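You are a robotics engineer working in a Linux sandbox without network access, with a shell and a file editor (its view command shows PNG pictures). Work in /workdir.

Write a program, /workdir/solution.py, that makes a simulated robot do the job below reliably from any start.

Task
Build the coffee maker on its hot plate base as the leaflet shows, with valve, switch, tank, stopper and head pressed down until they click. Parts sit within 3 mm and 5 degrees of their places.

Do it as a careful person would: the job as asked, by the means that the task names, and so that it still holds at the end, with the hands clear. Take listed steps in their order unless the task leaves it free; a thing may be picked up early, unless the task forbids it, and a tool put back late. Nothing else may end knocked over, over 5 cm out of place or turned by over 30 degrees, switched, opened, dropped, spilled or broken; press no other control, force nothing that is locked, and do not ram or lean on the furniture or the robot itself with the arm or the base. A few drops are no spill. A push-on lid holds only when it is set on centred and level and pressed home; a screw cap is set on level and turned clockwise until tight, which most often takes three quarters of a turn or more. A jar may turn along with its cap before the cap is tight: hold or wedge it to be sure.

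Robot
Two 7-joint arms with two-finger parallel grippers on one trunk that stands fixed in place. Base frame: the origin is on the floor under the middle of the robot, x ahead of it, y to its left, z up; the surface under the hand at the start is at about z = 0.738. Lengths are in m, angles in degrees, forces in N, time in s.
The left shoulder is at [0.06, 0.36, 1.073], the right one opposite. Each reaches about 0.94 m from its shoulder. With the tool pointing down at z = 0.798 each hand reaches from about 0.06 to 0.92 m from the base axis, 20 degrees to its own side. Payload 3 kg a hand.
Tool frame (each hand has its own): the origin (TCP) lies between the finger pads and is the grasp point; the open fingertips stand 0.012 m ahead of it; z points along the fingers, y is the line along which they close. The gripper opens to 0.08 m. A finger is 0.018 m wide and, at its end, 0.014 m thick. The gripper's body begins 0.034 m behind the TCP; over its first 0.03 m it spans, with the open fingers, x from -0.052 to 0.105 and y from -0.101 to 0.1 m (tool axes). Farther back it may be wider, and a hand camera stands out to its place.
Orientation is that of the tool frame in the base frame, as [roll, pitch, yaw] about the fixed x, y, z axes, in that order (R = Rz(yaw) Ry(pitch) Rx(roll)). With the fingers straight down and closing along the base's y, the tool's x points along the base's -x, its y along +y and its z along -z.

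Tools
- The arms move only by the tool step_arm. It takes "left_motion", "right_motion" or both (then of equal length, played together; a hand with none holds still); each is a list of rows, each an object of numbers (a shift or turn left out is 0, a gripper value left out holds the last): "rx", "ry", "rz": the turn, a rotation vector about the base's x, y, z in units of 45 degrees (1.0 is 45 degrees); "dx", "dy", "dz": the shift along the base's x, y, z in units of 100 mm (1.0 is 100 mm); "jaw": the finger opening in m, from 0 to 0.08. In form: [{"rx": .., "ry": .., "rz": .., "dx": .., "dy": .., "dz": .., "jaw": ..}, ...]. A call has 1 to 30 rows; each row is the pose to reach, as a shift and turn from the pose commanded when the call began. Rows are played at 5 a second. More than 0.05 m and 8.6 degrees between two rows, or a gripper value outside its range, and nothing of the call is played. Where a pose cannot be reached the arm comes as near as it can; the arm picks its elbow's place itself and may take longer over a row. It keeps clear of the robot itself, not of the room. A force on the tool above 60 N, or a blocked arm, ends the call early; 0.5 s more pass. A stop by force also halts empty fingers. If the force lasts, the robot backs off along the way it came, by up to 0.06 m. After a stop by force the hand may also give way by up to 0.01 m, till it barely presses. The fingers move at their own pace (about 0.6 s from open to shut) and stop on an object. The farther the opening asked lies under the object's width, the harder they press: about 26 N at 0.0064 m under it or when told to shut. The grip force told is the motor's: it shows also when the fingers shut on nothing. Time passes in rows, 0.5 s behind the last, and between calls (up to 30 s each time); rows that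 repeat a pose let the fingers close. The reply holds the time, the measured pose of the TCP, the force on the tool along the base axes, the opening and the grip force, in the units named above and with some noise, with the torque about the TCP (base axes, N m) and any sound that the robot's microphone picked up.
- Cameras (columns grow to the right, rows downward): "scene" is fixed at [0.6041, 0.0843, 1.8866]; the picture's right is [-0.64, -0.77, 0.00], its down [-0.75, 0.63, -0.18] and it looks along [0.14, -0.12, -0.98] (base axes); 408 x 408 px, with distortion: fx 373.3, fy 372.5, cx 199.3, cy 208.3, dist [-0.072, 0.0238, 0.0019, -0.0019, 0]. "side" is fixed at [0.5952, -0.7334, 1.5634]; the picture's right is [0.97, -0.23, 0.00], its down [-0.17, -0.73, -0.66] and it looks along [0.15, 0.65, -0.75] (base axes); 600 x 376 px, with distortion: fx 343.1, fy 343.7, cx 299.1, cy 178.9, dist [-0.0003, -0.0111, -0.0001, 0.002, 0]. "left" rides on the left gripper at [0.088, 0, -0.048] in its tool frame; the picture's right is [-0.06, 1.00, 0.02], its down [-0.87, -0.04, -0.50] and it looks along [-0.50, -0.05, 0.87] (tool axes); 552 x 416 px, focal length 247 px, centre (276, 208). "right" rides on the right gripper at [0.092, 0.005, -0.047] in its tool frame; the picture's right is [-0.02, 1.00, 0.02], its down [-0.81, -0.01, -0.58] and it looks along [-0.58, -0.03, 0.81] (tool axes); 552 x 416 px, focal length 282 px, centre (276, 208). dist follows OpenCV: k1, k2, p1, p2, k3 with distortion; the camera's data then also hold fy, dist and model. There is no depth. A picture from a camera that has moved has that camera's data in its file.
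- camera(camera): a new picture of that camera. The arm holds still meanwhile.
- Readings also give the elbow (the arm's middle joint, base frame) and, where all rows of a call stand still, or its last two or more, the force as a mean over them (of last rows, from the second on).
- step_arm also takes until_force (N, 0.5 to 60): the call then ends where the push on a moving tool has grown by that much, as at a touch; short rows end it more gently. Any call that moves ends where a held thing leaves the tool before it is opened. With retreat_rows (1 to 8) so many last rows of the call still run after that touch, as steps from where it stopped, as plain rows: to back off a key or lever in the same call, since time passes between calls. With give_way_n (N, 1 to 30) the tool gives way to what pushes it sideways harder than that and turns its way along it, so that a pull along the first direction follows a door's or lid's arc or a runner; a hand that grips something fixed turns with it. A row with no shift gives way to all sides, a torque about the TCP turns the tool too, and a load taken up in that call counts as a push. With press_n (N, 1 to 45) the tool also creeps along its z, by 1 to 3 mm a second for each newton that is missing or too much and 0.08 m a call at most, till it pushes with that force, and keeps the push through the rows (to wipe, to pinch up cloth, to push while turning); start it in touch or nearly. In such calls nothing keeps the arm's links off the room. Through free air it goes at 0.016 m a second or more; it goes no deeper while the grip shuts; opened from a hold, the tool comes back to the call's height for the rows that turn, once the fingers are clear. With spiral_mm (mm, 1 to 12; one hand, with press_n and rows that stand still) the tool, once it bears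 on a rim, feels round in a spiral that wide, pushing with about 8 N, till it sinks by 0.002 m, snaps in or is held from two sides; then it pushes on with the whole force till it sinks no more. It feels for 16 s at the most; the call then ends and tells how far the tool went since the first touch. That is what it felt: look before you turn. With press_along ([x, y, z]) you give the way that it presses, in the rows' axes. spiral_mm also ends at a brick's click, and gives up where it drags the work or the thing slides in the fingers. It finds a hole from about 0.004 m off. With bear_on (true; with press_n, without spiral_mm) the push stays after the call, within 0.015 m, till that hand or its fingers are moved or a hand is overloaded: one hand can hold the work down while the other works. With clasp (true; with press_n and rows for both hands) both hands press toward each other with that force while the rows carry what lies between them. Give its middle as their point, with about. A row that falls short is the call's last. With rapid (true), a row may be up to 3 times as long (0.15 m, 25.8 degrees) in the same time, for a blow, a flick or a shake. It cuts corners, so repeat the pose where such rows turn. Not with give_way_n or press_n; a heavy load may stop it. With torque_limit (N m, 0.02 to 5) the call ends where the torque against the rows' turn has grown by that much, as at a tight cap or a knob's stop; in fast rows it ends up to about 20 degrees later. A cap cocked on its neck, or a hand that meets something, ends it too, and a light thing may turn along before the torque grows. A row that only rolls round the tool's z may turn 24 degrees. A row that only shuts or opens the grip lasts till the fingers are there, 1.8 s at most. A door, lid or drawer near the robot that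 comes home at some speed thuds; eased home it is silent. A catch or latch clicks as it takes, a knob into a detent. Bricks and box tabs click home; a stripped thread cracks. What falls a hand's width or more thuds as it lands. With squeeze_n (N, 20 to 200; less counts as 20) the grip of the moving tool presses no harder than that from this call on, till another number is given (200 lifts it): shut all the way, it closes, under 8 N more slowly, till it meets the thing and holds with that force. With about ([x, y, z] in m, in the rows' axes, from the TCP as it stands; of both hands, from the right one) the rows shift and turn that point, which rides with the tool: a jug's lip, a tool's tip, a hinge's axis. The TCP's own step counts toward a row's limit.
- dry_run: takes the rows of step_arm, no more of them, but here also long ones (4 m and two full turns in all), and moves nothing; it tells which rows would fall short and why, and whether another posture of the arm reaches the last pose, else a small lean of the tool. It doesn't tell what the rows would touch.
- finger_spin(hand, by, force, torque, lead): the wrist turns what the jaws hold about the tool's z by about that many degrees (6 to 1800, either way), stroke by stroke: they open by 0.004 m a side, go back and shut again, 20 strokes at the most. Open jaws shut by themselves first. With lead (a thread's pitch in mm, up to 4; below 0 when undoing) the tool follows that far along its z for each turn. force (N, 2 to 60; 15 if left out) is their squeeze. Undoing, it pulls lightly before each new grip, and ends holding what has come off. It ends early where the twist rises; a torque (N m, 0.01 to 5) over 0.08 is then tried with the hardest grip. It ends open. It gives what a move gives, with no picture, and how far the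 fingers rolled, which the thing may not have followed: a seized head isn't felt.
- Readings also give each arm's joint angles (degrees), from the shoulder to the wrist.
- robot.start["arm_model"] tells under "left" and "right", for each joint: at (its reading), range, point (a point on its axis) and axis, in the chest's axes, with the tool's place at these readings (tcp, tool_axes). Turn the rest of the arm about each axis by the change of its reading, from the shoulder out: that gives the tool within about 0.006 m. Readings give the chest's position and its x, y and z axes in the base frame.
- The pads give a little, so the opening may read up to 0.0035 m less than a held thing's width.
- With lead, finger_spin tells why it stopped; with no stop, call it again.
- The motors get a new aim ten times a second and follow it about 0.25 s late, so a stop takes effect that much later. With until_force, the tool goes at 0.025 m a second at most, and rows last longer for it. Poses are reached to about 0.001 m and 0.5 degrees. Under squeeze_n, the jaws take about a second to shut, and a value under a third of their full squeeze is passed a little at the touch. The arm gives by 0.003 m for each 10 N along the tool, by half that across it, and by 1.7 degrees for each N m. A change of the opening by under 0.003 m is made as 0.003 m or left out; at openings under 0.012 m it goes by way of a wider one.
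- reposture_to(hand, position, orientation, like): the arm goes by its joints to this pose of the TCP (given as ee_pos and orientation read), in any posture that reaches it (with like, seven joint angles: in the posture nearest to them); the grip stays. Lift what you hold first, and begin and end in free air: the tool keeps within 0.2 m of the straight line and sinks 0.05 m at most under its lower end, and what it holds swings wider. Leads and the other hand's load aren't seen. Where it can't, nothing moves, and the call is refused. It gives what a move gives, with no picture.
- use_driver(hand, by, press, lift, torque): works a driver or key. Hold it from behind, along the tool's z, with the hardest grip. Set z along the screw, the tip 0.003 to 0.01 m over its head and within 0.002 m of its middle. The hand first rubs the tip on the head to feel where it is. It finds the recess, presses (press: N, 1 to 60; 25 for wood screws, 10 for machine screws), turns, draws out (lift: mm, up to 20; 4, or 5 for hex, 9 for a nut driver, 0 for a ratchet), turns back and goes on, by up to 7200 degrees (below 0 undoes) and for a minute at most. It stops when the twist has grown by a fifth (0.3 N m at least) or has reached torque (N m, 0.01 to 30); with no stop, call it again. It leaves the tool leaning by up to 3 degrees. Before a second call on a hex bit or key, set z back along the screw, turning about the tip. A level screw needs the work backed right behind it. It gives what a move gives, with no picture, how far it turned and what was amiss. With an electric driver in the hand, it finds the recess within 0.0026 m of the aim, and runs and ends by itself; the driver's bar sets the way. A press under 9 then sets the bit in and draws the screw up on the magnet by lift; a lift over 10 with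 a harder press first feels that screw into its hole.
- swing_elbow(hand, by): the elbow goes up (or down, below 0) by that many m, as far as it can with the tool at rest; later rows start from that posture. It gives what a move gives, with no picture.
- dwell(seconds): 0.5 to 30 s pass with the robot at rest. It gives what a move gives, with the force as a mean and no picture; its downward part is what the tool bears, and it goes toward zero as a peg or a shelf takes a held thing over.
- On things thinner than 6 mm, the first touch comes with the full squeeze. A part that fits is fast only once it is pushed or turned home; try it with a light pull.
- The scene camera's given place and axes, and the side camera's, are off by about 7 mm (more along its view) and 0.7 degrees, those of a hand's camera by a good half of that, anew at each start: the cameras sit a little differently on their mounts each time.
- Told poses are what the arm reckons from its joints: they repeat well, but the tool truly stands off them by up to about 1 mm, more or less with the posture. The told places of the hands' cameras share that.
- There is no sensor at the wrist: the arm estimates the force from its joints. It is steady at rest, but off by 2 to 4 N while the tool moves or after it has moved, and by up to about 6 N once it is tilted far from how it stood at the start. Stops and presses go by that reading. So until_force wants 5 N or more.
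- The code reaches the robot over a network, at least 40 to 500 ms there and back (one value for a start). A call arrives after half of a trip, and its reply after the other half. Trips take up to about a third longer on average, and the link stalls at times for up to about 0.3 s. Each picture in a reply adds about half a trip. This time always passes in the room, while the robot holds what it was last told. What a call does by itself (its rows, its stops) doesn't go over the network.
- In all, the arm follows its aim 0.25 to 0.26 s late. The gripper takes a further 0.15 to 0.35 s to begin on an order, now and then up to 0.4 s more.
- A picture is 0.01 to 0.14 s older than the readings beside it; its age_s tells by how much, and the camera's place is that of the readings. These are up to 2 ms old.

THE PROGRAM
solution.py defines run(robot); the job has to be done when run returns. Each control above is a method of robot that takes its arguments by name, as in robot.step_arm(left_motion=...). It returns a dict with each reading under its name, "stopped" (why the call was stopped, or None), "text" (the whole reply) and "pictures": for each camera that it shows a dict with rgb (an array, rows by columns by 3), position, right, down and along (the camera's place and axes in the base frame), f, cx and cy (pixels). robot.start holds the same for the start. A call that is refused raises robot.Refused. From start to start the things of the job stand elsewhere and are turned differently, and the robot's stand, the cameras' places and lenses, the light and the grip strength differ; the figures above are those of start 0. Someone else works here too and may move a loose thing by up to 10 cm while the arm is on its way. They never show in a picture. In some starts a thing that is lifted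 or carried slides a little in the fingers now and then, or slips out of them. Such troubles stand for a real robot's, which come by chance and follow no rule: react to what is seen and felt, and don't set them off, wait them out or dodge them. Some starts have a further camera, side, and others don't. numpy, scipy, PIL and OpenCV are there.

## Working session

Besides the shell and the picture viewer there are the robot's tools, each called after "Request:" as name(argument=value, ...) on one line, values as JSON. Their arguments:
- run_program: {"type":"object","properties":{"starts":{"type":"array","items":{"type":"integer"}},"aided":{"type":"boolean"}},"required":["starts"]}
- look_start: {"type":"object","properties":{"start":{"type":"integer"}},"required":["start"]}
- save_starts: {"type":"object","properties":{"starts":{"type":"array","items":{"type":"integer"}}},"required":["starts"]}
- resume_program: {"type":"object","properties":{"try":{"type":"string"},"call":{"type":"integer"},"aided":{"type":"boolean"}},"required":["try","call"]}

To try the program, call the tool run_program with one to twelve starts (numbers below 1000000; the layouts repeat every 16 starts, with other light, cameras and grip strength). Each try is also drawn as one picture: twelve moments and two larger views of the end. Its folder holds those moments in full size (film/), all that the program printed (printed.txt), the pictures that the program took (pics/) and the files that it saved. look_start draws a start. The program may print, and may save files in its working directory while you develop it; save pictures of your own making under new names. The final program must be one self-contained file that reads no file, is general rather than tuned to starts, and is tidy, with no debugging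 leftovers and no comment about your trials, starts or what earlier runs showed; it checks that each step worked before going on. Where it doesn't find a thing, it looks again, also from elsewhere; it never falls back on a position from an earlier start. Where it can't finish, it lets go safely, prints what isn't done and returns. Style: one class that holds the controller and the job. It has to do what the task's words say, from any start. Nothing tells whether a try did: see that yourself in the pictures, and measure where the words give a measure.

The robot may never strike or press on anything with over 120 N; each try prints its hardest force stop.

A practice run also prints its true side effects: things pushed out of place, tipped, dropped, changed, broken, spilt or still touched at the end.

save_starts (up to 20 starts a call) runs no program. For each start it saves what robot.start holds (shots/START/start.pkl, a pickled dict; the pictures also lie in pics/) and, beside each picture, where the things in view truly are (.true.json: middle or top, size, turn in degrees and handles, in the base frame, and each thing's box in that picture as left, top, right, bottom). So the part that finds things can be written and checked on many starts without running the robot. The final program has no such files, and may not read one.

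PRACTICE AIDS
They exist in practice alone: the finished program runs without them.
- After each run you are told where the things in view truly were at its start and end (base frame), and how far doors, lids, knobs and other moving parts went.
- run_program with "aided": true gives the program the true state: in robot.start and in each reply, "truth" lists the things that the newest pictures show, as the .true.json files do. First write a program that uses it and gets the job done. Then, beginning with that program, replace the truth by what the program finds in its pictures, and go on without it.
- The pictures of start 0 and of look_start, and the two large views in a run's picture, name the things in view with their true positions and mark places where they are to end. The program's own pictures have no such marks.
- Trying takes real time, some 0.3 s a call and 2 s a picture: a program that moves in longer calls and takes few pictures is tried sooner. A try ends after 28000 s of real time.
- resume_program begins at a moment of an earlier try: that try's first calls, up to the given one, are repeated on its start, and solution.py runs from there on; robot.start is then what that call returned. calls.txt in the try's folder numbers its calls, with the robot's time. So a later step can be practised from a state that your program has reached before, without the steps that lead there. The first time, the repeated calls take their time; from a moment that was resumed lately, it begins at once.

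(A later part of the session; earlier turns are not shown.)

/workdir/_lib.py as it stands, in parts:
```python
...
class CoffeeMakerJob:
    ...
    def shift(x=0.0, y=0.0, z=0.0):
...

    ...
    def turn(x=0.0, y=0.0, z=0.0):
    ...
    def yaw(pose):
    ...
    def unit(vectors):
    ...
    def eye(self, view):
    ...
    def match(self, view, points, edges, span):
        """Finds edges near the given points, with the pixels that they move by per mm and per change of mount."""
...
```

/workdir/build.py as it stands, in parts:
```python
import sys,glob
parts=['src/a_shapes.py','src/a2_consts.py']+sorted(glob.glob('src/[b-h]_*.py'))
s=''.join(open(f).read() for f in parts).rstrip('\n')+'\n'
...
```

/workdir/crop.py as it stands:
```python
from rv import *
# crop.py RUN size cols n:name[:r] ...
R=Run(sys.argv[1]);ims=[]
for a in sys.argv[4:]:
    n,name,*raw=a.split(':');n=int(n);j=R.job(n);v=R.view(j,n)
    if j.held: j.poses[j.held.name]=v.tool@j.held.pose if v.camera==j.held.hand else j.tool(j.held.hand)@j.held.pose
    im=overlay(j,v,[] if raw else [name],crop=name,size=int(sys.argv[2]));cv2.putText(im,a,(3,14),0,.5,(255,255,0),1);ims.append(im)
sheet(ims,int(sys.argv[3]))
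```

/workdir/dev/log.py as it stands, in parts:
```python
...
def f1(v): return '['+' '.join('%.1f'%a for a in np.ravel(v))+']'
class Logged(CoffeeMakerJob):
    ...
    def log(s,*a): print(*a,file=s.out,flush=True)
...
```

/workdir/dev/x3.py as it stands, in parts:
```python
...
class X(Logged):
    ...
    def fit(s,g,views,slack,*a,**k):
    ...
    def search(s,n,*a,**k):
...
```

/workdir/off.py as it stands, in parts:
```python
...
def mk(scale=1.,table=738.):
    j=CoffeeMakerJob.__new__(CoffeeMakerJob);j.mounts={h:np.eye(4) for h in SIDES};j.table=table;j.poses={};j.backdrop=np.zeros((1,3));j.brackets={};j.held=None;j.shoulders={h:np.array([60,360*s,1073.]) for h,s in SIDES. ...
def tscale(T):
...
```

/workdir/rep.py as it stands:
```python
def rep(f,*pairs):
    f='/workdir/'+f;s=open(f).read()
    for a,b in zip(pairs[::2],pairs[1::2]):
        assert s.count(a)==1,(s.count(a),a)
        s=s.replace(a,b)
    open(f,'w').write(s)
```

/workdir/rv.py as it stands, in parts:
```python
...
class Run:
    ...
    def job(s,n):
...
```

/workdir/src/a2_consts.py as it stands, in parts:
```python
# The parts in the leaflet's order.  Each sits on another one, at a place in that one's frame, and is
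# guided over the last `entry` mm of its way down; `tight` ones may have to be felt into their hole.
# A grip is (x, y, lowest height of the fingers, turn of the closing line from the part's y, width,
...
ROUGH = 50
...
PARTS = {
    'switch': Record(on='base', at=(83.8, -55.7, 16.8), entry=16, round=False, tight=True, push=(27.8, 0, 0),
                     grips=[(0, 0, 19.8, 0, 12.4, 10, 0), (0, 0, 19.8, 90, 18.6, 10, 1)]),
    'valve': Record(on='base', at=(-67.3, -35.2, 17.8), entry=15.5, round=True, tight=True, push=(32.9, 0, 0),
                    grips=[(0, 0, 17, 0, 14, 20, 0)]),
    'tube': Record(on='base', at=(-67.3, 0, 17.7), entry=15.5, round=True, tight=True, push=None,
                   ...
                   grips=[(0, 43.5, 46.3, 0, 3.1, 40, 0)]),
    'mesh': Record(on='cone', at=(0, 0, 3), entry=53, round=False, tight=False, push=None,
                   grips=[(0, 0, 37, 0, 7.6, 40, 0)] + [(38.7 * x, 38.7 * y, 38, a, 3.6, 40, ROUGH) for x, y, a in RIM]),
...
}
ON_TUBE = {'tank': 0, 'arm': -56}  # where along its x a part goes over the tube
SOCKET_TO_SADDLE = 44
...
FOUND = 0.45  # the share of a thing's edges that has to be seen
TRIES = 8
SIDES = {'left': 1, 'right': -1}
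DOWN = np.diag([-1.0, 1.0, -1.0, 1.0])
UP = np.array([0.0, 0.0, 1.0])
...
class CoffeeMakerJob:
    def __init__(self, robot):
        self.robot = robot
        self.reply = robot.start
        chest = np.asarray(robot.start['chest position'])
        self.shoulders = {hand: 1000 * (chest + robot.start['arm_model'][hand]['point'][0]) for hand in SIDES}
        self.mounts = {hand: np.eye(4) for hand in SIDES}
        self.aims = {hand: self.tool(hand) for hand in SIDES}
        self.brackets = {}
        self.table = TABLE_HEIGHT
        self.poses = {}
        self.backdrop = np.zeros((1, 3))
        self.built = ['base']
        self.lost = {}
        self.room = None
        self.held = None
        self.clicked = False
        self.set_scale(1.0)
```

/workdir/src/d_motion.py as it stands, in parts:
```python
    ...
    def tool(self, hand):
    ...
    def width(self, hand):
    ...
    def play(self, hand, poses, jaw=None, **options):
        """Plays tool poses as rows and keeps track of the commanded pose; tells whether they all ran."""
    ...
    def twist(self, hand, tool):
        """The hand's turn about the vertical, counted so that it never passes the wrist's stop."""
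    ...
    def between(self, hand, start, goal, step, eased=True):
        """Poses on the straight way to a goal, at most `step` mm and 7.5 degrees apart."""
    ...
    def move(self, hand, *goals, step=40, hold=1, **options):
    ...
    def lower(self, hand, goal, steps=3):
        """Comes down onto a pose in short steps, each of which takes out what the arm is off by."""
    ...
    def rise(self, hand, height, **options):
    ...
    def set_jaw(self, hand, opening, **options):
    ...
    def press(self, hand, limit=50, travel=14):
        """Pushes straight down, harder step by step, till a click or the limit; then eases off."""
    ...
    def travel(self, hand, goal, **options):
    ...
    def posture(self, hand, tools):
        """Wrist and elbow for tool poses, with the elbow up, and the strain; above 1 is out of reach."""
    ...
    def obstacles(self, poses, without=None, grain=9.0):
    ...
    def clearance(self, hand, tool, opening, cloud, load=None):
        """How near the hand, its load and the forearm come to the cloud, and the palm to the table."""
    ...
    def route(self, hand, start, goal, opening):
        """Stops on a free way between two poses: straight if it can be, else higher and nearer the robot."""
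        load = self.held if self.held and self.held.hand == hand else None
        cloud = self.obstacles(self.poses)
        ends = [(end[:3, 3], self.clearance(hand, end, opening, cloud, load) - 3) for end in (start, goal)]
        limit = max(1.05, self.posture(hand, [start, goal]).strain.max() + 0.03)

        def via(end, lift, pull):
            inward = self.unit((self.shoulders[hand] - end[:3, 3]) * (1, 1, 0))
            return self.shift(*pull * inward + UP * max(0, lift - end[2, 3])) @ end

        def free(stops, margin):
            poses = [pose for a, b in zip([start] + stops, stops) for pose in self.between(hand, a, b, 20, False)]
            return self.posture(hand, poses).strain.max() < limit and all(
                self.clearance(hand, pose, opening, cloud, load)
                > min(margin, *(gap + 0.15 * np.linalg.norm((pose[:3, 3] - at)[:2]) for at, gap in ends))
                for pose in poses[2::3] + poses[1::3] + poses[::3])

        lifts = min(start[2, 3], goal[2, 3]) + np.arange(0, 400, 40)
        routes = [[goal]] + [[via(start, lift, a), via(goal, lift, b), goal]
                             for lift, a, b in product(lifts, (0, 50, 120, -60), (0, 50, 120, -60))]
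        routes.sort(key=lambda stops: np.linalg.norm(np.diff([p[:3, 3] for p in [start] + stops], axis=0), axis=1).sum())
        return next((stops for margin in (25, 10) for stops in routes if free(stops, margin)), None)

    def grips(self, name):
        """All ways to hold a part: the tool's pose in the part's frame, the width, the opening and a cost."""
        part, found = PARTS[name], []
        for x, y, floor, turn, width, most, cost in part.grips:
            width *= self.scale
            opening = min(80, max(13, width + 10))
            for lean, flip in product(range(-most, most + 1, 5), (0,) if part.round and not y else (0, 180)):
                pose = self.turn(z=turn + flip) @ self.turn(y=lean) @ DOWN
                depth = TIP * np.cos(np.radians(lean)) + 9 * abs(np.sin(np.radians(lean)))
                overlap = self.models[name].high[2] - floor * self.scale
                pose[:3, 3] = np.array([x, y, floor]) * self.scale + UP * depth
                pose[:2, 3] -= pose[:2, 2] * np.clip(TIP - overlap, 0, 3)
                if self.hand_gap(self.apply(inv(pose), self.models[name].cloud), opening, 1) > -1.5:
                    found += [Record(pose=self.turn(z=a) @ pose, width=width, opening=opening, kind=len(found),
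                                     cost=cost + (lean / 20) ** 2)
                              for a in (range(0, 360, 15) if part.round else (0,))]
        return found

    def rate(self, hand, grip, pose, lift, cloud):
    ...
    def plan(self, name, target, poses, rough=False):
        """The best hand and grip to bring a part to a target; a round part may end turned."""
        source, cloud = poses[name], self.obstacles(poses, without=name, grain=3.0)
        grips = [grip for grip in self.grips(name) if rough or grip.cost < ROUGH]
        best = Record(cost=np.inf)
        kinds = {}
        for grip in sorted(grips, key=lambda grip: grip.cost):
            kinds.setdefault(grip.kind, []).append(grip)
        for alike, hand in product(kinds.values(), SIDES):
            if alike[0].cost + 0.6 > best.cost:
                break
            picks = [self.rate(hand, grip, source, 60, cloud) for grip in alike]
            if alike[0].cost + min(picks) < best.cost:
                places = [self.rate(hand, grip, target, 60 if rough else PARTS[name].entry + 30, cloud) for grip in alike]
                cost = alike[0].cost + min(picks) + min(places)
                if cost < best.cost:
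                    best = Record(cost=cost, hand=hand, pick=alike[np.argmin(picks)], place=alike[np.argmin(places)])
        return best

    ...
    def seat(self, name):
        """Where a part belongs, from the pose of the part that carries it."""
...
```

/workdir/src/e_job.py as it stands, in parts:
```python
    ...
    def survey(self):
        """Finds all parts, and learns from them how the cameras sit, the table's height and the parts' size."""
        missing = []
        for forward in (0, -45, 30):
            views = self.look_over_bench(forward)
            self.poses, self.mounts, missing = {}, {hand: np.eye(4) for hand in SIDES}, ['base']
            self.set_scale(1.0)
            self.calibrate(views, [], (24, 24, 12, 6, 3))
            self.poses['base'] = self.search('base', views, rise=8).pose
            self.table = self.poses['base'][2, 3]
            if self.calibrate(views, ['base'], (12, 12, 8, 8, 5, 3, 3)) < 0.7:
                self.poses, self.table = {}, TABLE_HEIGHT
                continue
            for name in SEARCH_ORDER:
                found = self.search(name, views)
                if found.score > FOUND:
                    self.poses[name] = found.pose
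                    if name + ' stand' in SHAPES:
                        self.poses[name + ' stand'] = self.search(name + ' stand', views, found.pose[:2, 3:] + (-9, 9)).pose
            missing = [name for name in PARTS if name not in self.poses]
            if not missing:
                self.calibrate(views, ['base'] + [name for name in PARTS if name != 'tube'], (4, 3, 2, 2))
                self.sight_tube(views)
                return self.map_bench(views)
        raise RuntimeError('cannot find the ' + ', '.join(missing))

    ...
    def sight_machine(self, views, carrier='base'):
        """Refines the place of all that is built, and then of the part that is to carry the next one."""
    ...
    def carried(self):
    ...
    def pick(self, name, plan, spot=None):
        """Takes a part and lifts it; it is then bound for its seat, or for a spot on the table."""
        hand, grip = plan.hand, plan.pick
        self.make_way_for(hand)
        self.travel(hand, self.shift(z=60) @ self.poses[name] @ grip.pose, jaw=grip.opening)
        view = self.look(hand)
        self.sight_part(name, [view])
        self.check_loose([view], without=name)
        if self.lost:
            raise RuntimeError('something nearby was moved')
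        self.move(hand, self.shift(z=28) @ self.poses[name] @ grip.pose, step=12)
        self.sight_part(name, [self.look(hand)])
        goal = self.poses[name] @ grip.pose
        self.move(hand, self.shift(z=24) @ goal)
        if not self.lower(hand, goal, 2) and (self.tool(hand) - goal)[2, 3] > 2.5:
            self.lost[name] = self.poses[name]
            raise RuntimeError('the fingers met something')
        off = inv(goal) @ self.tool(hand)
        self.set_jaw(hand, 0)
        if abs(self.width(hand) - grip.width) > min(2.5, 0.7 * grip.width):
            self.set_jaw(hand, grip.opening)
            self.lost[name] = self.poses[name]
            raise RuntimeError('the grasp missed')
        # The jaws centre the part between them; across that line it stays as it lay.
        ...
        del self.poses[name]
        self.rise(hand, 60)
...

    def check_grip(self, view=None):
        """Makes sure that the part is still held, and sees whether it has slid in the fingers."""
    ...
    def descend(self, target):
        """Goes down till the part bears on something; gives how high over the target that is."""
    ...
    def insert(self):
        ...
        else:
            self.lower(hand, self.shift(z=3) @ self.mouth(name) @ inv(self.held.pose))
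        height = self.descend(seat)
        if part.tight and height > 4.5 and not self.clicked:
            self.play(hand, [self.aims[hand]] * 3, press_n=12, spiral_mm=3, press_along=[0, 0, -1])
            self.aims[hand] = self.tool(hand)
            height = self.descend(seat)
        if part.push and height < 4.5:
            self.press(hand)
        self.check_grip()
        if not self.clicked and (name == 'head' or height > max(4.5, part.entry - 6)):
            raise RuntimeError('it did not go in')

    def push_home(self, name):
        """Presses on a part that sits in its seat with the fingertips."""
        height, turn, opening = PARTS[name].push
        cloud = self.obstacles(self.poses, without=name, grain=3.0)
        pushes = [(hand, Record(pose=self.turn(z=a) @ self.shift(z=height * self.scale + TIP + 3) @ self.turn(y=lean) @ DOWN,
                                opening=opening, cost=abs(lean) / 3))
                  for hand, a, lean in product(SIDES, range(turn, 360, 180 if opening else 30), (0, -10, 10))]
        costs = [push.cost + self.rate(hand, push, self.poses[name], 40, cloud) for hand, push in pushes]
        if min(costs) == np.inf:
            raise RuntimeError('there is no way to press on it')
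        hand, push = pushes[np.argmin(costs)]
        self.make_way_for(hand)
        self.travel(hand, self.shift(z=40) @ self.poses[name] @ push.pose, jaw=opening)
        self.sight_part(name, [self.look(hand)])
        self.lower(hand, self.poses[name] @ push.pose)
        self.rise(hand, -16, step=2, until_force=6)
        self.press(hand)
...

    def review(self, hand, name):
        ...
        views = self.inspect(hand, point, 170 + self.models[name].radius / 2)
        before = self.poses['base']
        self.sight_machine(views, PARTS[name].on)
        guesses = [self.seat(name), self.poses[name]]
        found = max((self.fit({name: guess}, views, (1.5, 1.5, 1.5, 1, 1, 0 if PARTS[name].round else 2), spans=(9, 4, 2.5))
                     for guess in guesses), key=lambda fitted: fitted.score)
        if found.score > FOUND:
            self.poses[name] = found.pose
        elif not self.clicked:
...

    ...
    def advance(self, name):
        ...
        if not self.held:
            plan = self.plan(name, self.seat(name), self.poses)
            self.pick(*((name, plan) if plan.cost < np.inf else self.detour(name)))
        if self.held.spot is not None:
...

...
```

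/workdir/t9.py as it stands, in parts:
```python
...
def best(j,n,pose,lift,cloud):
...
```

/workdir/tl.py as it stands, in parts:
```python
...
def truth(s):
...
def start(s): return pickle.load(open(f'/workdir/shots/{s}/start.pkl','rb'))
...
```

```bash
cd /workdir && export OMP_NUM_THREADS=1; cat > lg.py <<'E'
import sys,re,glob
# lg.py RUN from to : compact log between calls
a,b=int(sys.argv[2]),int(sys.argv[3]);n=0
for l in open(glob.glob(f'runs/{sys.argv[1]}/log.txt')[0]):
    m=re.match(r'  #(\d+)',l)
    if m: n=int(m[1])
    if a<=n<=b:
        l=re.sub(r", 'stopped in row.*",'}',l.strip());l=re.sub(r'-?0\.0\b','0',l) if 0 else re.sub(r'(?<![\d.])-?0\.0\b','0',l)
        if len(sys.argv)<5: l=re.sub(r' q [-\d ]+',' ',l)
        print(l.replace('step ','').replace("'until_force'",'u').replace("'stopped': ",'')[:260])
E
python3 lg.py 013_start10 62 80; python3 crop.py 013_start10 300 5 63:valve:r 65:valve:r 72:valve:r 74:valve:r 76:valve:r
```

```text
#62 cam left
sight_part valve 1.00 72 [-0.4 0 0 0 0 0]
#63 l 6 [-0.4 0 -32.0]  -> [599.0 232.1 796.3] F [0.2 0.5 1.0] w24.3 g0 
#64 cam left
sight_part valve 1.00 72 [0.4 0.3 0 0 0 0]
#65 l 3 [0.4 0.3 -4.0]  -> [599.0 232.0 792.4] F [-0.5 1.5 0] w24.3 g0 
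#66 l 8 [0 0 -21.5] {u: 8} -> [599.1 231.7 770.2] F [-1.1 1.0 2.3] w24.3 g0 
#67 l 3 [-0.1 0 -2.6] {u: 8} -> [599.4 231.7 767.9] F [-1.1 0.4 2.9] w24.3 g0 
#68 l 3 [0 0 0]  -> [599.4 231.7 767.9] F [-1.1 0.4 3.0] w13.5 g34 
#69 l 8 [0 0 60.0]  -> [599.5 231.9 828.4] F [-0.3 -0.3 0.1] w13.5 g34 
#70 cam left
check_grip valve 0.81 52 [-0.1 0 -0.1 0 -0.1 0]
check_grip valve 1.00 53 [-0.4 0 0 0.1 -2.6 0]
#71 l 16 [17.7 -109.6 1.1]  -> [617.0 122.6 829.4] F [-0.4 1.3 1.7] w13.5 g34 
#72 cam left
check_grip valve 1.00 51 [0.1 0 -0.1 0 0.1 0]
check_grip valve 1.00 50 [0.7 0 -0.6 -0.2 0.8 0]
sight_machine base 0.97 266 [-0.3 0.7 0 0 0 -0.1]
#73 l 6 [0.8 0.4 -18.0]  -> [617.4 123.1 811.1] F [-0.6 0.1 1.9] w13.5 g35 
#74 cam left
check_grip valve 1.00 52 [0.1 0 -0.1 0 0.1 0]
check_grip valve 1.00 50 [0.9 0 -0.7 -0.1 0.5 0]
sight_machine base 0.90 227 [0.3 -0.4 0 0 0 -0.2]
#75 l 3 [-0.2 -0.2 -4.0] {u: 8} -> [617.5 123.1 807.4] F [-1.4 0.5 2.0] w13.5 g34 
#76 l 3 [-0.3 -0.6 -3.2] {u: 8} -> [617.7 122.2 804.0] F [-0.6 1.6 2.4] w13.5 g34 
#77 l 3 [-0.4 0.1 -2.5] {u: 8} -> [617.2 122.0 801.5] F [0.2 1.5 2.3] w13.5 g34 
over [0.3 0.1 18.5 0 0 -0.1] true [1.0 0 19.6 3.0 0]
#78 l 17 [0 0 -26.5] {u: 6} -> [617.9 122.5 792.8] F [-1.2 0.2 1.1] w13.5 g34 {'TOUCH'}
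#79 l 12 [0 0 -17.8] {u: 6} -> [617.9 122.5 792.8] F [-1.3 0.6 1.6] w13.5 g34 {'TOUCH'}
down [-0.2 0.8 9.8 0 0 -0.1] true [1.0 0 10.6 3.0 0]
#80 l 3 [0 0 0] {'press_n': 12, 'spiral_mm': 3, 'press_along': [0, 0, -1]} -> [616.5 126.3 791.8] F [-1.5 -0.1 9.1] w13.5 g34 {'it sank and bears again, or is held from two sides', 'the left tool went since the first touch': [-0.0013, 0.0039, -0.001]}
over [-3.6 -0.8 8.8 -0.2 -0.8 -0.8] true [0 1.0 9.6 3.0 0]Traceback (most recent call last):
  File "/workdir/crop.py", line 5, in <module>
    n,name,*raw=a.split(':');n=int(n);j=R.job(n);v=R.view(j,n)
                                                   ~~~~~~^^^^^
  File "/workdir/rv.py", line 12, in view
    f=s.files[n];r=j.reply;j.reply=pickle.loads(s.S[n-1]['reply']);v=j.make_view('left' if 'left' in f else 'right',tl.Cam(f).d);j.reply=r;return v
      ~~~~~~~^^^
KeyError: 63
```

```bash
cd /workdir && export OMP_NUM_THREADS=1; python3 crop.py 013_start10 360 4 64:valve:r 70:valve 74:valve:r 74:valve; cat > t7.py <<'E'
from rv import *
R=Run('013_start10');j=R.job(333);j.backdrop=R.S['backdrop']
p=j.plan('arm',j.seat('arm'),j.poses);g=j.shift(z=60)@j.poses['arm']@p.pick.pose;c=j.obstacles(j.poses)
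print(j.twist('left',g),j.posture('left',g).strain,j.clearance('left',g,80,c),j.clearance('left',g,22,c))
for lift in(0,200,300):
  P=j.between('left',j.aims['left'],j.shift(z=lift)@g,60,False);print(j.posture('left',P).strain,[int(j.clearance('left',q,80,c)) for q in P])
E
python3 t7.py
```

```text
-95.84841280382545 [0.] 12.154546306231232 12.154546306231232
[0.05 0.09 0.09 0.04 0.   0.   0.   0.04 0.06 0.06 0.03 0.   0.   0.  ] [37, 37, 37, 37, 37, 37, 17, -2, -10, -16, -30, -24, -5, 12]
[0.   0.   0.   0.   0.   0.   0.   0.   0.   0.   0.   0.   0.   0.21] [37, 37, 37, 37, 37, 37, 37, 37, 37, 37, 37, 37, 37, 37]
[0.   0.   0.   0.   0.   0.   0.   0.   0.   0.   0.   0.   0.18 0.64] [37, 37, 37, 37, 37, 37, 37, 37, 37, 37, 37, 37, 37, 37]
```

View /workdir/pics/m.png

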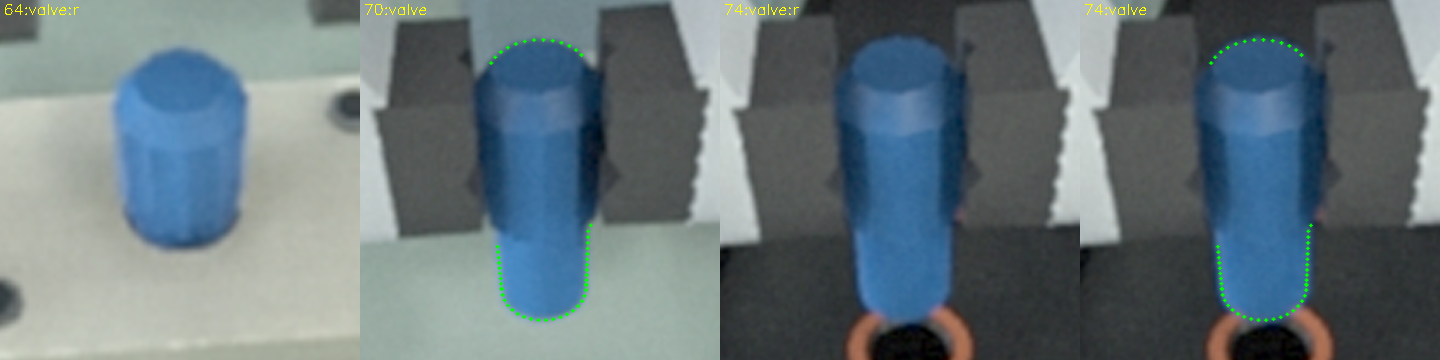

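```bash
cd /workdir && export OMP_NUM_THREADS=1; python3 - <<'E'
from rep import rep
s=open('src/d_motion.py').read()
a=s.index("        def via(end, lift, pull)");b=s.index("    def grips(")
s=s[:a]+'''        def free(a, b, margin):
            poses = self.between(hand, a, b, 20, False)
            return self.posture(hand, poses).strain.max() < limit and all(
                self.clearance(hand, pose, opening, cloud, load)
                > min(margin, *(gap + 0.15 * np.linalg.norm((pose[:3, 3] - at)[:2]) for at, gap in ends))
                for pose in poses[2::3] + poses[1::3] + poses[::3])

        def exits(end, lift, margin):
            inward, away = self.unit(np.array([self.shoulders[hand] - end[:3, 3], end[:3, 3] - machine]) * (1, 1, 0))
            steps = [pull * inward for pull in (0, 50, 120, -60)] + [push * away for push in (60, 130)]
            stops = [self.shift(*step + UP * max(0, lift - end[2, 3])) @ end for step in steps]
            return [stop for stop in stops if free(end, stop, margin)]

        for margin in (25, 12, 4):
            if free(start, goal, margin):
                return [goal]
            for lift in min(start[2, 3], goal[2, 3]) + np.arange(0, 440, 40):
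                for a, b in product(exits(start, lift, margin), exits(goal, lift, margin)):
                    if free(a, b, margin):
                        return [a, b, goal]
        return None

'''+s[b:]
s=s.replace("        cloud = self.obstacles(self.poses)\n        ends","        cloud, machine = self.obstacles(self.poses), self.poses.get('base', np.eye(4))[:3, 3]\n        ends").replace("else higher and nearer the robot","else round about or higher")
open('src/d_motion.py','w').write(s)
E
cat > dev/x4.py <<'E'
def run(robot):
    s=X(robot);h='left';P=s.poses['valve'];T=lambda:(s.truth['inlet valve']['tilt'],f1(np.array(s.truth['inlet valve']['size'])*1000))
    for lean,tw,z,dx in[(0,0,28.3,0),(0,0,28.3,4),(-5,0,29,0),(5,0,29,0),(15,0,30,0),(25,0,31,0),(0,45,28.3,0),(0,0,25.5,0)]:
        g=P@s.shift(dx,0,z)@s.turn(z=tw)@s.turn(y=lean)@DOWN
        s.move(h,s.shift(z=24)@g);s.lower(h,g,2);a=T();s.set_jaw(h,0);b=T();w=s.width(h);s.rise(h,8);c=T();s.rise(h,-7,until_force=6);s.set_jaw(h,24);s.rise(h,20)
        print(lean,tw,z,dx,'w%.1f'%w,a[0],b[0],c[0])
E
RES=013_start10:65 python3 build.py dev/x3.py dev/x4.py
```

```text
1459 lines
```

Request:
resume_program(try="013_start10", call=65, aided=true)

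```text
start 10: the program ran to its end; ended at 273 s after 63 calls; force stops 2, the hardest at 60 N; side effects: the hand isn't clear of cm valve; picture: runs/014_start10/film.png
truly, at the start (base frame, m): hot plate base middle [0.651, 0.054, 0.755], turned -90.0 degrees; riser tube middle [0.857, 0.046, 0.839], turned -89.0 degrees; steel jug middle [0.776, -0.159, 0.782], turned -79.0 degrees; filter cone middle [0.761, -0.333, 0.764], turned -75.0 degrees; mesh filter middle [0.619, -0.365, 0.762], turned -122.0 degrees; spray arm middle [0.578, -0.161, 0.743], turned -96.0 degrees; top cover middle [0.638, 0.444, 0.748], turned -92.0 degrees; inlet valve middle [0.599, 0.231, 0.755], turned -89.0 degrees; rocker switch middle [0.625, -0.11, 0.749], turned -105.0 degrees; water tank middle [0.746, 0.216, 0.813], turned -84.0 degrees; jug stopper middle [0.672, -0.2, 0.747], turned -72.0 degrees; brew head middle [0.806, 0.463, 0.759], turned -90.0 degrees; leaflet middle [0.96, -0.297, 0.865], turned -88.0 degrees
truly, at the end (base frame, m): hot plate base middle [0.651, 0.055, 0.755], turned -91.0 degrees; riser tube middle [0.857, 0.046, 0.839], turned -89.0 degrees; steel jug middle [0.776, -0.159, 0.782], turned -79.0 degrees; filter cone middle [0.761, -0.333, 0.764], turned -75.0 degrees; mesh filter middle [0.619, -0.365, 0.762], turned -122.0 degrees; spray arm middle [0.578, -0.161, 0.743], turned -96.0 degrees; top cover middle [0.638, 0.444, 0.748], turned -92.0 degrees; inlet valve middle [0.599, 0.232, 0.755], turned -83.0 degrees; rocker switch middle [0.595, -0.029, 0.767], turned -91.0 degrees; water tank middle [0.762, 0.215, 0.813], turned -86.0 degrees; jug stopper middle [0.672, -0.2, 0.747], turned -72.0 degrees;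 brew head middle [0.806, 0.463, 0.759], turned -90.0 degrees
0 0 28.3 0 w13.5 0 0 0
0 0 28.3 4 w13.5 0 1 1
-5 0 29 0 w13.5 0 0 0
5 0 29 0 w13.5 0 1 1
15 0 30 0 w13.5 0 1 1
25 0 31 0 w12.9 0 0 0
0 45 28.3 0 w13.8 0 3 3
0 0 25.5 0 w13.8 0 0 0
```

```bash
cd /workdir && export OMP_NUM_THREADS=1; python3 - <<'E'
from rep import rep
import re
s=open('src/a2_consts.py').read()
for n,l in dict(switch=16,valve=15.5,tube=15.5,tank=6.8,jug=0,stopper=7,head=8,cone=0,mesh=0,arm=0,cover=7).items():
    s=re.sub(r"('%s': Record.*)tight=\w+"%n,r"\1lip=%s"%l,s)
s=s.replace("`tight` ones may have to be felt into their hole.","the last `lip` mm are a close fit.").replace("at=(0, 0, 3),","at=(0, 0, 3.7),").replace("-31.2)","-30.9)").replace("ON_TUBE =","TWOFOLD = 'switch', 'mesh', 'cover'  # these look the same after half a turn\nON_TUBE =")
s=s.replace("        self.lost = {}\n","        self.lost = {}\n        self.failed_grips = []\n")
open('src/a2_consts.py','w').write(s)
s=open('src/e_job.py').read()
a=s.index("        height = self.descend(seat)\n        if part.tight");b=s.index("    def push_home")
s=s[:a]+'''        height = self.descend(seat)
        if part.lip and height > part.lip - 3 and not self.clicked:
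            self.play(hand, [self.aims[hand]] * 3, press_n=10, spiral_mm=3, press_along=[0, 0, -1])
            self.aims[hand] = self.tool(hand)
            height = self.descend(seat)
        if HOME < height < part.lip - 2:
            height = self.unwedge(seat)
        if part.push and height < HOME:
            self.press(hand)
        self.check_grip()
        if not self.clicked and (name == 'head' or height > (15 if name in ('cone', 'mesh') else max(HOME, part.lip - 5))):
            raise RuntimeError('it did not go in')

    def unwedge(self, seat):
        """Tries small tilts about the closing line, about which a part may have turned in the fingers."""
        held, upright = self.held, self.held.pose
        mouth = self.carried()
        mouth[2, 3] = seat[2, 3] + PARTS[held.name].lip - 3
        for tilt in (2.5, -2.5, 5, -5, 0):
            held.pose = upright @ self.turn(*tilt * upright[1, :3])
            self.move(held.hand, mouth @ inv(held.pose), step=3)
            height = self.descend(seat)
            if height < HOME:
                break
        return height

'''+s[b:]
a=s.index("        before = self.poses['base']\n");b=s.index("        if found.score > FOUND:\n            self.poses[name] = found.pose\n        elif")
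s=s[:a]+'''        self.sight_machine(views, PARTS[name].on)
        found = self.fit({name: self.poses[name]}, views, (4, 4, 1, 1, 1, 0 if PARTS[name].round else 3), spans=(9, 4, 2.5))
        sunk = self.fit({name: self.seat(name)}, views, (1, 1, 1, 1, 1, 0 if PARTS[name].round else 2))
        if sunk.score > found.score + 0.05:
            found = sunk
'''+s[b:]
open('src/e_job.py','w').write(s)
rep('src/a2_consts.py',"TRIES = 8","HOME = 4.0  # a part that comes this near to its seat has gone in\nTRIES = 8")
rep('src/e_job.py',"""            plan = self.plan(name, self.seat(name), self.poses)
""","""            if name in TWOFOLD and abs(self.yaw(inv(self.seat(name)) @ self.poses[name])) > 90:
                self.poses[name] = self.poses[name] @ self.turn(z=180)
            plan = self.plan(name, self.seat(name), self.poses)
""","""        self.travel(hand, self.shift(z=60) @ self.poses[name] @ grip.pose, jaw=grip.opening)
""","""        self.failed_grips.append((name, hand, grip.kind))
        self.travel(hand, self.shift(z=60) @ self.poses[name] @ grip.pose, jaw=grip.opening)
        self.failed_grips.pop()
""")
rep('src/d_motion.py',"cost = alike[0].cost + min(picks) + min(places)","cost = alike[0].cost + min(picks) + min(places) + 10 * self.failed_grips.count((name, hand, alike[0].kind))",
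"for x, y, floor, turn, width, most, cost in part.grips:","for number, (x, y, floor, turn, width, most, cost) in enumerate(part.grips):",
"""                    found += [Record(pose=self.turn(z=a) @ pose, width=width, opening=opening, kind=len(found),
                                     cost=cost + (lean / 20) ** 2)
                              for a in (range(0, 360, 15) if part.round else (0,))]
        return found
""","""                    found.append([Record(pose=self.turn(z=a) @ pose, width=width, opening=opening, kind=(number, flip),
                                         cost=cost + (lean / 20) ** 2) for a in range(0, 360, 15 if part.round else 360)])
        return sorted(found, key=lambda alike: alike[0].cost)
""",'''"""All ways to hold a part: the tool's pose in the part's frame, the width, the opening and a cost."""''','''"""All ways to hold a part, cheapest first; those that differ only by a round part's turn go together."""''',
"""        grips = [grip for grip in self.grips(name) if rough or grip.cost < ROUGH]
""","","""        kinds = {}
        for grip in sorted(grips, key=lambda grip: grip.cost):
            kinds.setdefault(grip.kind, []).append(grip)
        for alike, hand in product(kinds.values(), SIDES):
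            if alike[0].cost + 0.6 > best.cost:
""","""        for alike, hand in product(self.grips(name), SIDES):
            if alike[0].cost + 0.6 > best.cost or (alike[0].cost >= ROUGH and not rough):
""")
rep('off.py',"j.poses={};","j.poses={};j.failed_grips=[];")
E
cat > sm.py <<'E'
import sys,re,glob
# sm.py RUNGLOB : one compact paragraph per try
for d in sorted(glob.glob(f'runs/{sys.argv[1]}*')):
    o=[];cur=''
    for l in open(d+'/log.txt'):
        w=l.split()
        if l.startswith('>'):
            if w[2]=='pick': o.append('|%s@%s%s'%(w[3][:3],w[1],w[4][0])+('>' if ' to ' in l else ''))
            elif w[2]=='TROUBLE': o.append('!%s:%s'%(w[1],' '.join(w[4:])[-48:]))
            elif w[2]=='END':
                E=[(n,[float(x) for x in v.split()]) for n,v in re.findall(r'(\w+)\[(.*?)\]',l)]
                o.append('\n   END %d %s cpu%s'%(len(E),[(n,v) for n,v in E if (v[0]**2+v[1]**2+v[2]**2)**.5>2.2 or max(v[3],abs(v[4]))>2],w[-1]))
            elif w[2] not in('review','survey'): o.append('<%s>'%' '.join(w[1:])[:90])
        elif w[:1]==['down']: o.append('%.0f'%float(w[3]))
        elif 'spiral_mm' in l: o.append('S')
        elif 'Error' in l or 'Traceback' in l: o.append(l.strip())
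        if "'heard'" in l: o.append(re.search(r"'heard': '(.*?)'",l)[1].replace('snap','*'))
    print(d[5:],' '.join(o))
E
python3 build.py dev/x3.py
```

```text
1467 lines
```

Request:
run_program(starts=[100,101,102,103], aided=true)

```text
start 100: the program ran to its end; ended at 934 s after 497 calls; force stops 0; side effects: none; picture: runs/015_start100/film.png
truly, at the start (base frame, m): hot plate base middle [0.728, 0.038, 0.768], turned -78.0 degrees; riser tube middle [0.895, 0.034, 0.847], turned -91.0 degrees; steel jug middle [0.791, -0.192, 0.793], turned -88.0 degrees; filter cone middle [0.777, -0.382, 0.776], turned -71.0 degrees; mesh filter middle [0.613, -0.316, 0.774], turned -79.0 degrees; spray arm middle [0.61, -0.121, 0.756], turned -92.0 degrees; top cover middle [0.731, 0.392, 0.761], turned -94.0 degrees; inlet valve middle [0.642, 0.227, 0.767], turned -91.0 degrees; rocker switch middle [0.728, -0.135, 0.762], turned -53.0 degrees; water tank middle [0.805, 0.243, 0.823], turned -63.0 degrees; jug stopper middle [0.691, -0.218, 0.76], turned -88.0 degrees; brew head middle [0.91, 0.407, 0.771], turned -104.0 degrees
truly, at the end (base frame, m): hot plate base middle [0.71, 0.028, 0.768], turned -94.0 degrees; riser tube middle [0.715, 0.092, 0.861], turned -155.0 degrees; steel jug middle [0.707, -0.026, 0.827], turned -94.0 degrees; filter cone middle [0.709, -0.009, 0.919], turned -45.0 degrees; mesh filter middle [0.709, -0.008, 0.921], turned -94.0 degrees; top cover middle [0.711, 0.029, 0.972], turned -94.0 degrees; inlet valve middle [0.681, 0.094, 0.781], turned -95.0 degrees; rocker switch middle [0.652, -0.049, 0.779], turned -94.0 degrees; water tank middle [0.715, 0.092, 0.855], turned -94.0 degrees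; jug stopper middle [0.708, -0.007, 0.875], turned -32.0 degrees; brew head middle [0.71, 0.029, 0.943], turned -94.0 degrees
valve: the base is not where it was
The coffee maker is built.

start 101: the program ran to its end; ended at 698 s after 334 calls; force stops 0; side effects: none; picture: runs/015_start101/film.png
truly, at the start (base frame, m): hot plate base middle [0.71, 0.087, 0.754], turned -105.0 degrees; riser tube middle [0.862, 0.109, 0.838], turned -85.0 degrees; steel jug middle [0.857, -0.061, 0.78], turned -90.0 degrees; filter cone middle [0.825, -0.278, 0.762], turned -62.0 degrees; mesh filter middle [0.702, -0.329, 0.76], turned -111.0 degrees; spray arm middle [0.602, -0.144, 0.741], turned -88.0 degrees; top cover middle [0.603, 0.486, 0.747], turned -69.0 degrees; inlet valve middle [0.59, 0.274, 0.753], turned -85.0 degrees; rocker switch middle [0.684, -0.048, 0.748], turned -48.0 degrees; water tank middle [0.771, 0.312, 0.812], turned -98.0 degrees; jug stopper middle [0.73, -0.154, 0.745], turned -95.0 degrees; brew head middle [0.82, 0.477, 0.757], turned -84.0 degrees
truly, at the end (base frame, m): hot plate base middle [0.686, 0.121, 0.754], turned -116.0 degrees; riser tube middle [0.716, 0.182, 0.852], turned -59.0 degrees; steel jug middle [0.657, 0.069, 0.816], turned -128.0 degrees; filter cone middle [0.825, -0.278, 0.762], turned -62.0 degrees; mesh filter middle [0.702, -0.329, 0.76], turned -111.0 degrees; spray arm middle [0.602, -0.144, 0.741], turned -88.0 degrees; top cover middle [0.603, 0.486, 0.747], turned -69.0 degrees; inlet valve middle [0.684, 0.197, 0.768], turned -106.0 degrees; rocker switch middle [0.599, 0.069, 0.765], turned -116.0 degrees; water tank middle [0.716, 0.182, 0.845], turned -116.0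 degrees; jug stopper middle [0.669, 0.085, 0.867], turned -40.0 degrees; brew head middle [0.575, 0.251, 0.772], turned -125.0 degrees
jug: the jug slipped out
head: it did not go in
head: it did not go in
head: it did not go in
head: it did not go in
head: it did not go in
head: it did not go in
head: the base is not where it was
head: the base is not where it was
Stopped: the head could not be put in
Not done: head, cone, mesh, arm, cover

start 102: the program ran to its end; ended at 781 s after 375 calls; force stops 0; side effects: none; picture: runs/015_start102/film.png
truly, at the start (base frame, m): hot plate base middle [0.682, 0.007, 0.758], turned -96.0 degrees; riser tube middle [0.867, 0.001, 0.841], turned -91.0 degrees; steel jug middle [0.638, -0.368, 0.784], turned 73.0 degrees; filter cone middle [0.827, -0.184, 0.767], turned -84.0 degrees; mesh filter middle [0.767, -0.366, 0.765], turned -88.0 degrees; spray arm middle [0.599, -0.207, 0.746], turned -98.0 degrees; top cover middle [0.695, 0.386, 0.752], turned -80.0 degrees; inlet valve middle [0.614, 0.194, 0.758], turned -91.0 degrees; rocker switch middle [0.699, -0.159, 0.753], turned -127.0 degrees; water tank middle [0.761, 0.169, 0.816], turned -86.0 degrees; jug stopper middle [0.711, -0.242, 0.75], turned -119.0 degrees; brew head middle [0.902, 0.381, 0.762], turned -88.0 degrees
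truly, at the end (base frame, m): hot plate base middle [0.682, 0.007, 0.758], turned -96.0 degrees; riser tube middle [0.867, 0.001, 0.841], turned -91.0 degrees; steel jug middle [0.638, -0.368, 0.784], turned 73.0 degrees; filter cone middle [0.827, -0.184, 0.767], turned -84.0 degrees; mesh filter middle [0.767, -0.366, 0.765], turned -88.0 degrees; spray arm middle [0.599, -0.207, 0.746], turned -98.0 degrees; top cover middle [0.695, 0.386, 0.752], turned -80.0 degrees; inlet valve middle [0.722, 0.231, 0.746], turned -169.0 degrees; rocker switch middle [0.618, -0.07, 0.77], turned -96.0 degrees; water tank middle [0.761, 0.169, 0.816], turned -86.0 degrees; jug stopper middle [0.711, -0.242, 0.75], turned -119.0 degrees; brew head middle [0.902, 0.381, 0.762], turned -88.0 degrees
valve: the valve slipped out
valve: cannot find the valve
valve: cannot find the valve
valve: cannot find the valve
valve: cannot find the valve
valve: cannot find the valve
valve: cannot find the valve
valve: cannot find the valve
Stopped: the valve could not be put in
Not done: valve, tube, tank, jug, stopper, head, cone, mesh, arm, cover

start 103: the program ran to its end; ended at 835 s after 434 calls; force stops 0; side effects: none; picture: runs/015_start103/film.png
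truly, at the start (base frame, m): hot plate base middle [0.72, 0.078, 0.752], turned -95.0 degrees; riser tube middle [0.865, 0.077, 0.835], turned -87.0 degrees; steel jug middle [0.812, -0.32, 0.778], turned 169.0 degrees; filter cone middle [0.646, -0.327, 0.761], turned -74.0 degrees; mesh filter middle [0.854, -0.143, 0.759], turned -53.0 degrees; spray arm middle [0.615, -0.134, 0.74], turned -111.0 degrees; top cover middle [0.627, 0.434, 0.746], turned -61.0 degrees; inlet valve middle [0.599, 0.251, 0.752], turned -87.0 degrees; rocker switch middle [0.582, 0.008, 0.747], turned -76.0 degrees; water tank middle [0.724, 0.257, 0.81], turned -89.0 degrees; jug stopper middle [0.728, -0.187, 0.744], turned -94.0 degrees; brew head middle [0.819, 0.474, 0.756], turned -88.0 degrees
truly, at the end (base frame, m): hot plate base middle [0.721, 0.078, 0.752], turned -94.0 degrees; riser tube middle [0.725, 0.144, 0.849], turned -48.0 degrees; steel jug middle [0.717, 0.022, 0.814], turned -95.0 degrees; filter cone middle [0.719, 0.04, 0.908], turned 179.0 degrees; mesh filter middle [0.719, 0.042, 0.91], turned -94.0 degrees; spray arm middle [0.721, 0.089, 0.945], turned -94.0 degrees; top cover middle [0.722, 0.079, 0.963], turned -94.0 degrees; rocker switch middle [0.66, 0.0, 0.764], turned -94.0 degrees; water tank middle [0.726, 0.144, 0.842], turned -94.0 degrees; jug stopper middle [0.719, 0.042, 0.863], turned -53.0 degrees; brew head middle [0.721, 0.079, 0.933], turned -94.0 degrees
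mesh: the mesh slipped out
The coffee maker is built.
```

```bash
cd /workdir; python3 sm.py 015
```

```text
015_start100 |jug@32r> -36 |swi@51r * 1 |val@77l 12 S 5 6 6 6 7 7 |val@123l !135:the base is not where it was -2 * |tub@176l -0 |tan@201l 178 178 178 178 178 178 178 166 2 * |jug@295r -0 |sto@322r 1 * |hea@350l 2 * |con@384r -0 |mes@411r 0 |arm@436r 2 2 |cov@464l 2 
   END 11 [('jug', [-2.2, 0.8, -0.4, 0.0, 0.0]), ('stopper', [-2.2, 0.4, -0.5, 0.0, 0.0]), ('mesh', [-1.6, 1.5, 0.9, 0.0, 0.0])] cpu112
015_start101 |swi@32r 3 * |val@64l 11 7 8 5 8 5 * |tub@121l -1 |tan@146l 175 1 * |jug@181r !193:the jug slipped out |jug@199r -1 |sto@224r 2 * |hea@253l 23 S 23 !274:it did not go in 30 S 30 !283:it did not go in 36 S 29 !292:it did not go in 34 S 32 !301:it did not go in 35 S 32 !310:it did not go in 36 S 37 !319:it did not go in !322:the base is not where it was !331:the base is not where it was thud 
   END 6 [('jug', [0.0, -3.3, -0.7, 0.0, -12.0])] cpu83
015_start102 |swi@32r 8 10 2 * |val@67l !79:the valve slipped out !122:cannot find the valve !164:cannot find the valve !206:cannot find the valve !248:cannot find the valve !290:cannot find the valve !332:cannot find the valve !374:cannot find the valve 
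   END 1 [] cpu75
015_start103 |swi@32l 16 S 3 * |val@66r 4 * |tub@97l 0 |tan@124l 171 2 * |jug@162r 4 |sto@190r 1 * |hea@222l 1 * |con@255r 1 |mes@283r> -151 |mes@300r !310:the mesh slipped out |mes@316r 1 |arm@341l 13 3 3 |arm@378l 2 2 |cov@404l 1 
   END 11 [('stopper', [-2.5, 0.5, -0.1, 0.0, 0.0]), ('mesh', [-2.8, 0.5, 0.9, 0.0, 0.0])] cpu110
```

```bash
cd /workdir
python3 lg.py 015_start101 189 193; echo; python3 lg.py 015_start102 76 79; echo;  python3 lg.py 015_start103 307 310; grep -A3 "^79 " runs/015_start102/texts.txt | cut -c1-300; echo; python3 lg.py 015_start101 260 274 | cut -c1-150
```

```text
#189 r 8 [0 0 -21.5] {u: 8} -> [825.6 -22.6 831.4] F [-0.3 1.5 -0.1] w14.9 g0 
#190 r 3 [0 0 -2.7] {u: 8} -> [825.5 -22.7 828.3] F [-1.3 1.2 0.4] w14.9 g0 
#191 r 3 [0 0 0]  -> [825.7 -22.8 828.6] F [-0.6 1.1 0.4] w5.9 g29 
#192 r 8 [0 0 60.0]  -> [824.9 -22.7 879.1] F [-0.4 1.3 -0.1] w0 g23 {'the held thing left the tool'}
#193 cam right
> 193 TROUBLE jug the jug slipped out

#76 l 3 [-0.3 0.3 -2.4] {u: 8} -> [612.7 194.0 769.6] F [-0.2 0.9 1.2] w23.9 g0 
#77 l 3 [0 0 0]  -> [612.8 194.0 769.6] F [-0.1 0.9 1.2] w13.2 g67 
#78 l 8 [0 0 60.0]  -> [613.2 194.5 829.0] F [-0.7 -0.1 1.1] w0 g51 {'the held thing left the tool'}
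#79 cam left
> 79 TROUBLE valve the valve slipped out

#307 r 3 [-0.1 -0.4 -2.0] {u: 8} -> [740.2 -169.3 781.2] F [1.4 0.1 -1.5] w17.1 g0 
#308 r 3 [0 0 0]  -> [740.1 -169.2 781.2] F [1.4 0.2 -1.4] w6.7 g61 
#309 r 8 [0 0 60.0]  -> [739.3 -169.2 841.1] F [1.9 0.5 -1.1] w0 g45 {'the held thing left the tool'}
#310 cam right
> 310 TROUBLE mesh the mesh slipped out
79 camera taken
80 step_arm time: 186.9
left_ee_pos: [0.5376, 0.1845, 0.9536]
left_orientation: [-180.0, 0.0, -180.0]

#260 l 3 [0 0.1 -4.0]  -> [817.5 499.4 783.5] F [-0.7 0.8 -1.5] w16.0 g0 
#261 l 8 [0 0 -21.5] {u: 8} -> [817.7 499.1 761.7] F [-0.1 0 -0.4] w16.0 g0 
#262 l 3 [-0.1 0.3 -2.3] {u: 8} -> [817.6 498.9 760.0] F [-1.4 0.1 0.4] w16.0 g0 
#263 l 3 [0 0 0]  -> [817.5 499.2 760.0] F [0.4 -0.3 1.1] w6.9 g29 
#264 l 8 [0 0 60.0]  -> [817.4 499.7 819.6] F [-0.2 -1.2 -1.6] w6.1 g29 
#265 cam left
check_grip head 0.04 116 [0 0 0 0 0 0]
check_grip head 0.04 150 [0 0 1.6 0.1 -0.1 0]
#266 l 30 [-99.9 -389.7 159.8]  -> [717.7 110.0 978.8] F [0.3 -1.0 -1.9] w6.0 g29 
#267 cam left
check_grip head 0.00 94 [0 0 0 0 0 0]
check_grip head 0.73 92 [-0.3 0 -1.6 0 3.9 -0.2]
sight_machine base 0.71 490 [1.2 0 0 0 0 0]
sight_tube tube 0.16 52 [0 0 0 -0.1 0.1 0]
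sight_machine tank 0.89 188 [0 -0.1 0 0 0 0]
#268 l 6 [-0.3 -1.2 -19.6]  -> [717.7 109.5 963.2] F [-2.4 1.3 5.8] w6.1 g29 
#269 cam left
check_grip head 0.00 95 [0 0 0 0 0 0]
check_grip head 0.01 86 [0.3 0 0.7 0 -1.4 0]
sight_machine base 0.67 498 [0.1 0.3 0 0 0 0]
sight_tube tube 0.01 28 [0 0 0 0 0.1 0]
sight_machine tank 0.86 196 [-0.2 0 0 0 0 0]
#270 l 3 [0.2 0 -4.0] {u: 8} -> [717.8 109.5 963.1] F [-5.1 2.2 11.8] w6.1 g29 
#271 l 5 [-0.2 -0.4 -7.6] {u: 8} -> [717.9 109.5 962.7] F [-2.2 -1.0 0.1] w6.1 g30 {'TOUCH'}
over [-0.6 0.4 23.0 0.2 -0.1 0.2] true [-0.3 0.9 1.3 0 0]
#272 l 19 [0 0 -31.0] {u: 6} -> [717.5 109.6 962.7] F [0.1 -1.7 -0.9] w6.1 g29 {'TOUCH'}
down [-0.6 0 23.0 0.2 -0.1 0.2] true [-0.3 0.9 1.3 0 0]
#273 l 3 [0 0 0] {'press_n': 10, 'spiral_mm': 3, 'press_along': [0, 0, -1]} -> [717.4 111.4 962.4] F [-0.7 2.0 6.1] w6.1 g29 {'the left tool went sinc
over [-2.4 0.1 22.6 0.2 0.1 1.7] true [-0.1 -0.1 1.3 0 0]
#274 l 19 [0 0 -30.6] {u: 6} -> [717.1 111.6 962.6] F [1.3 -3.2 -0.3] w6.1 g29 {'TOUCH'}
down [-2.5 -0.2 22.8 0.3 0 1.7] true [-0.8 -1.3 1.3 0 0]
> 274 TROUBLE head it did not go in
```

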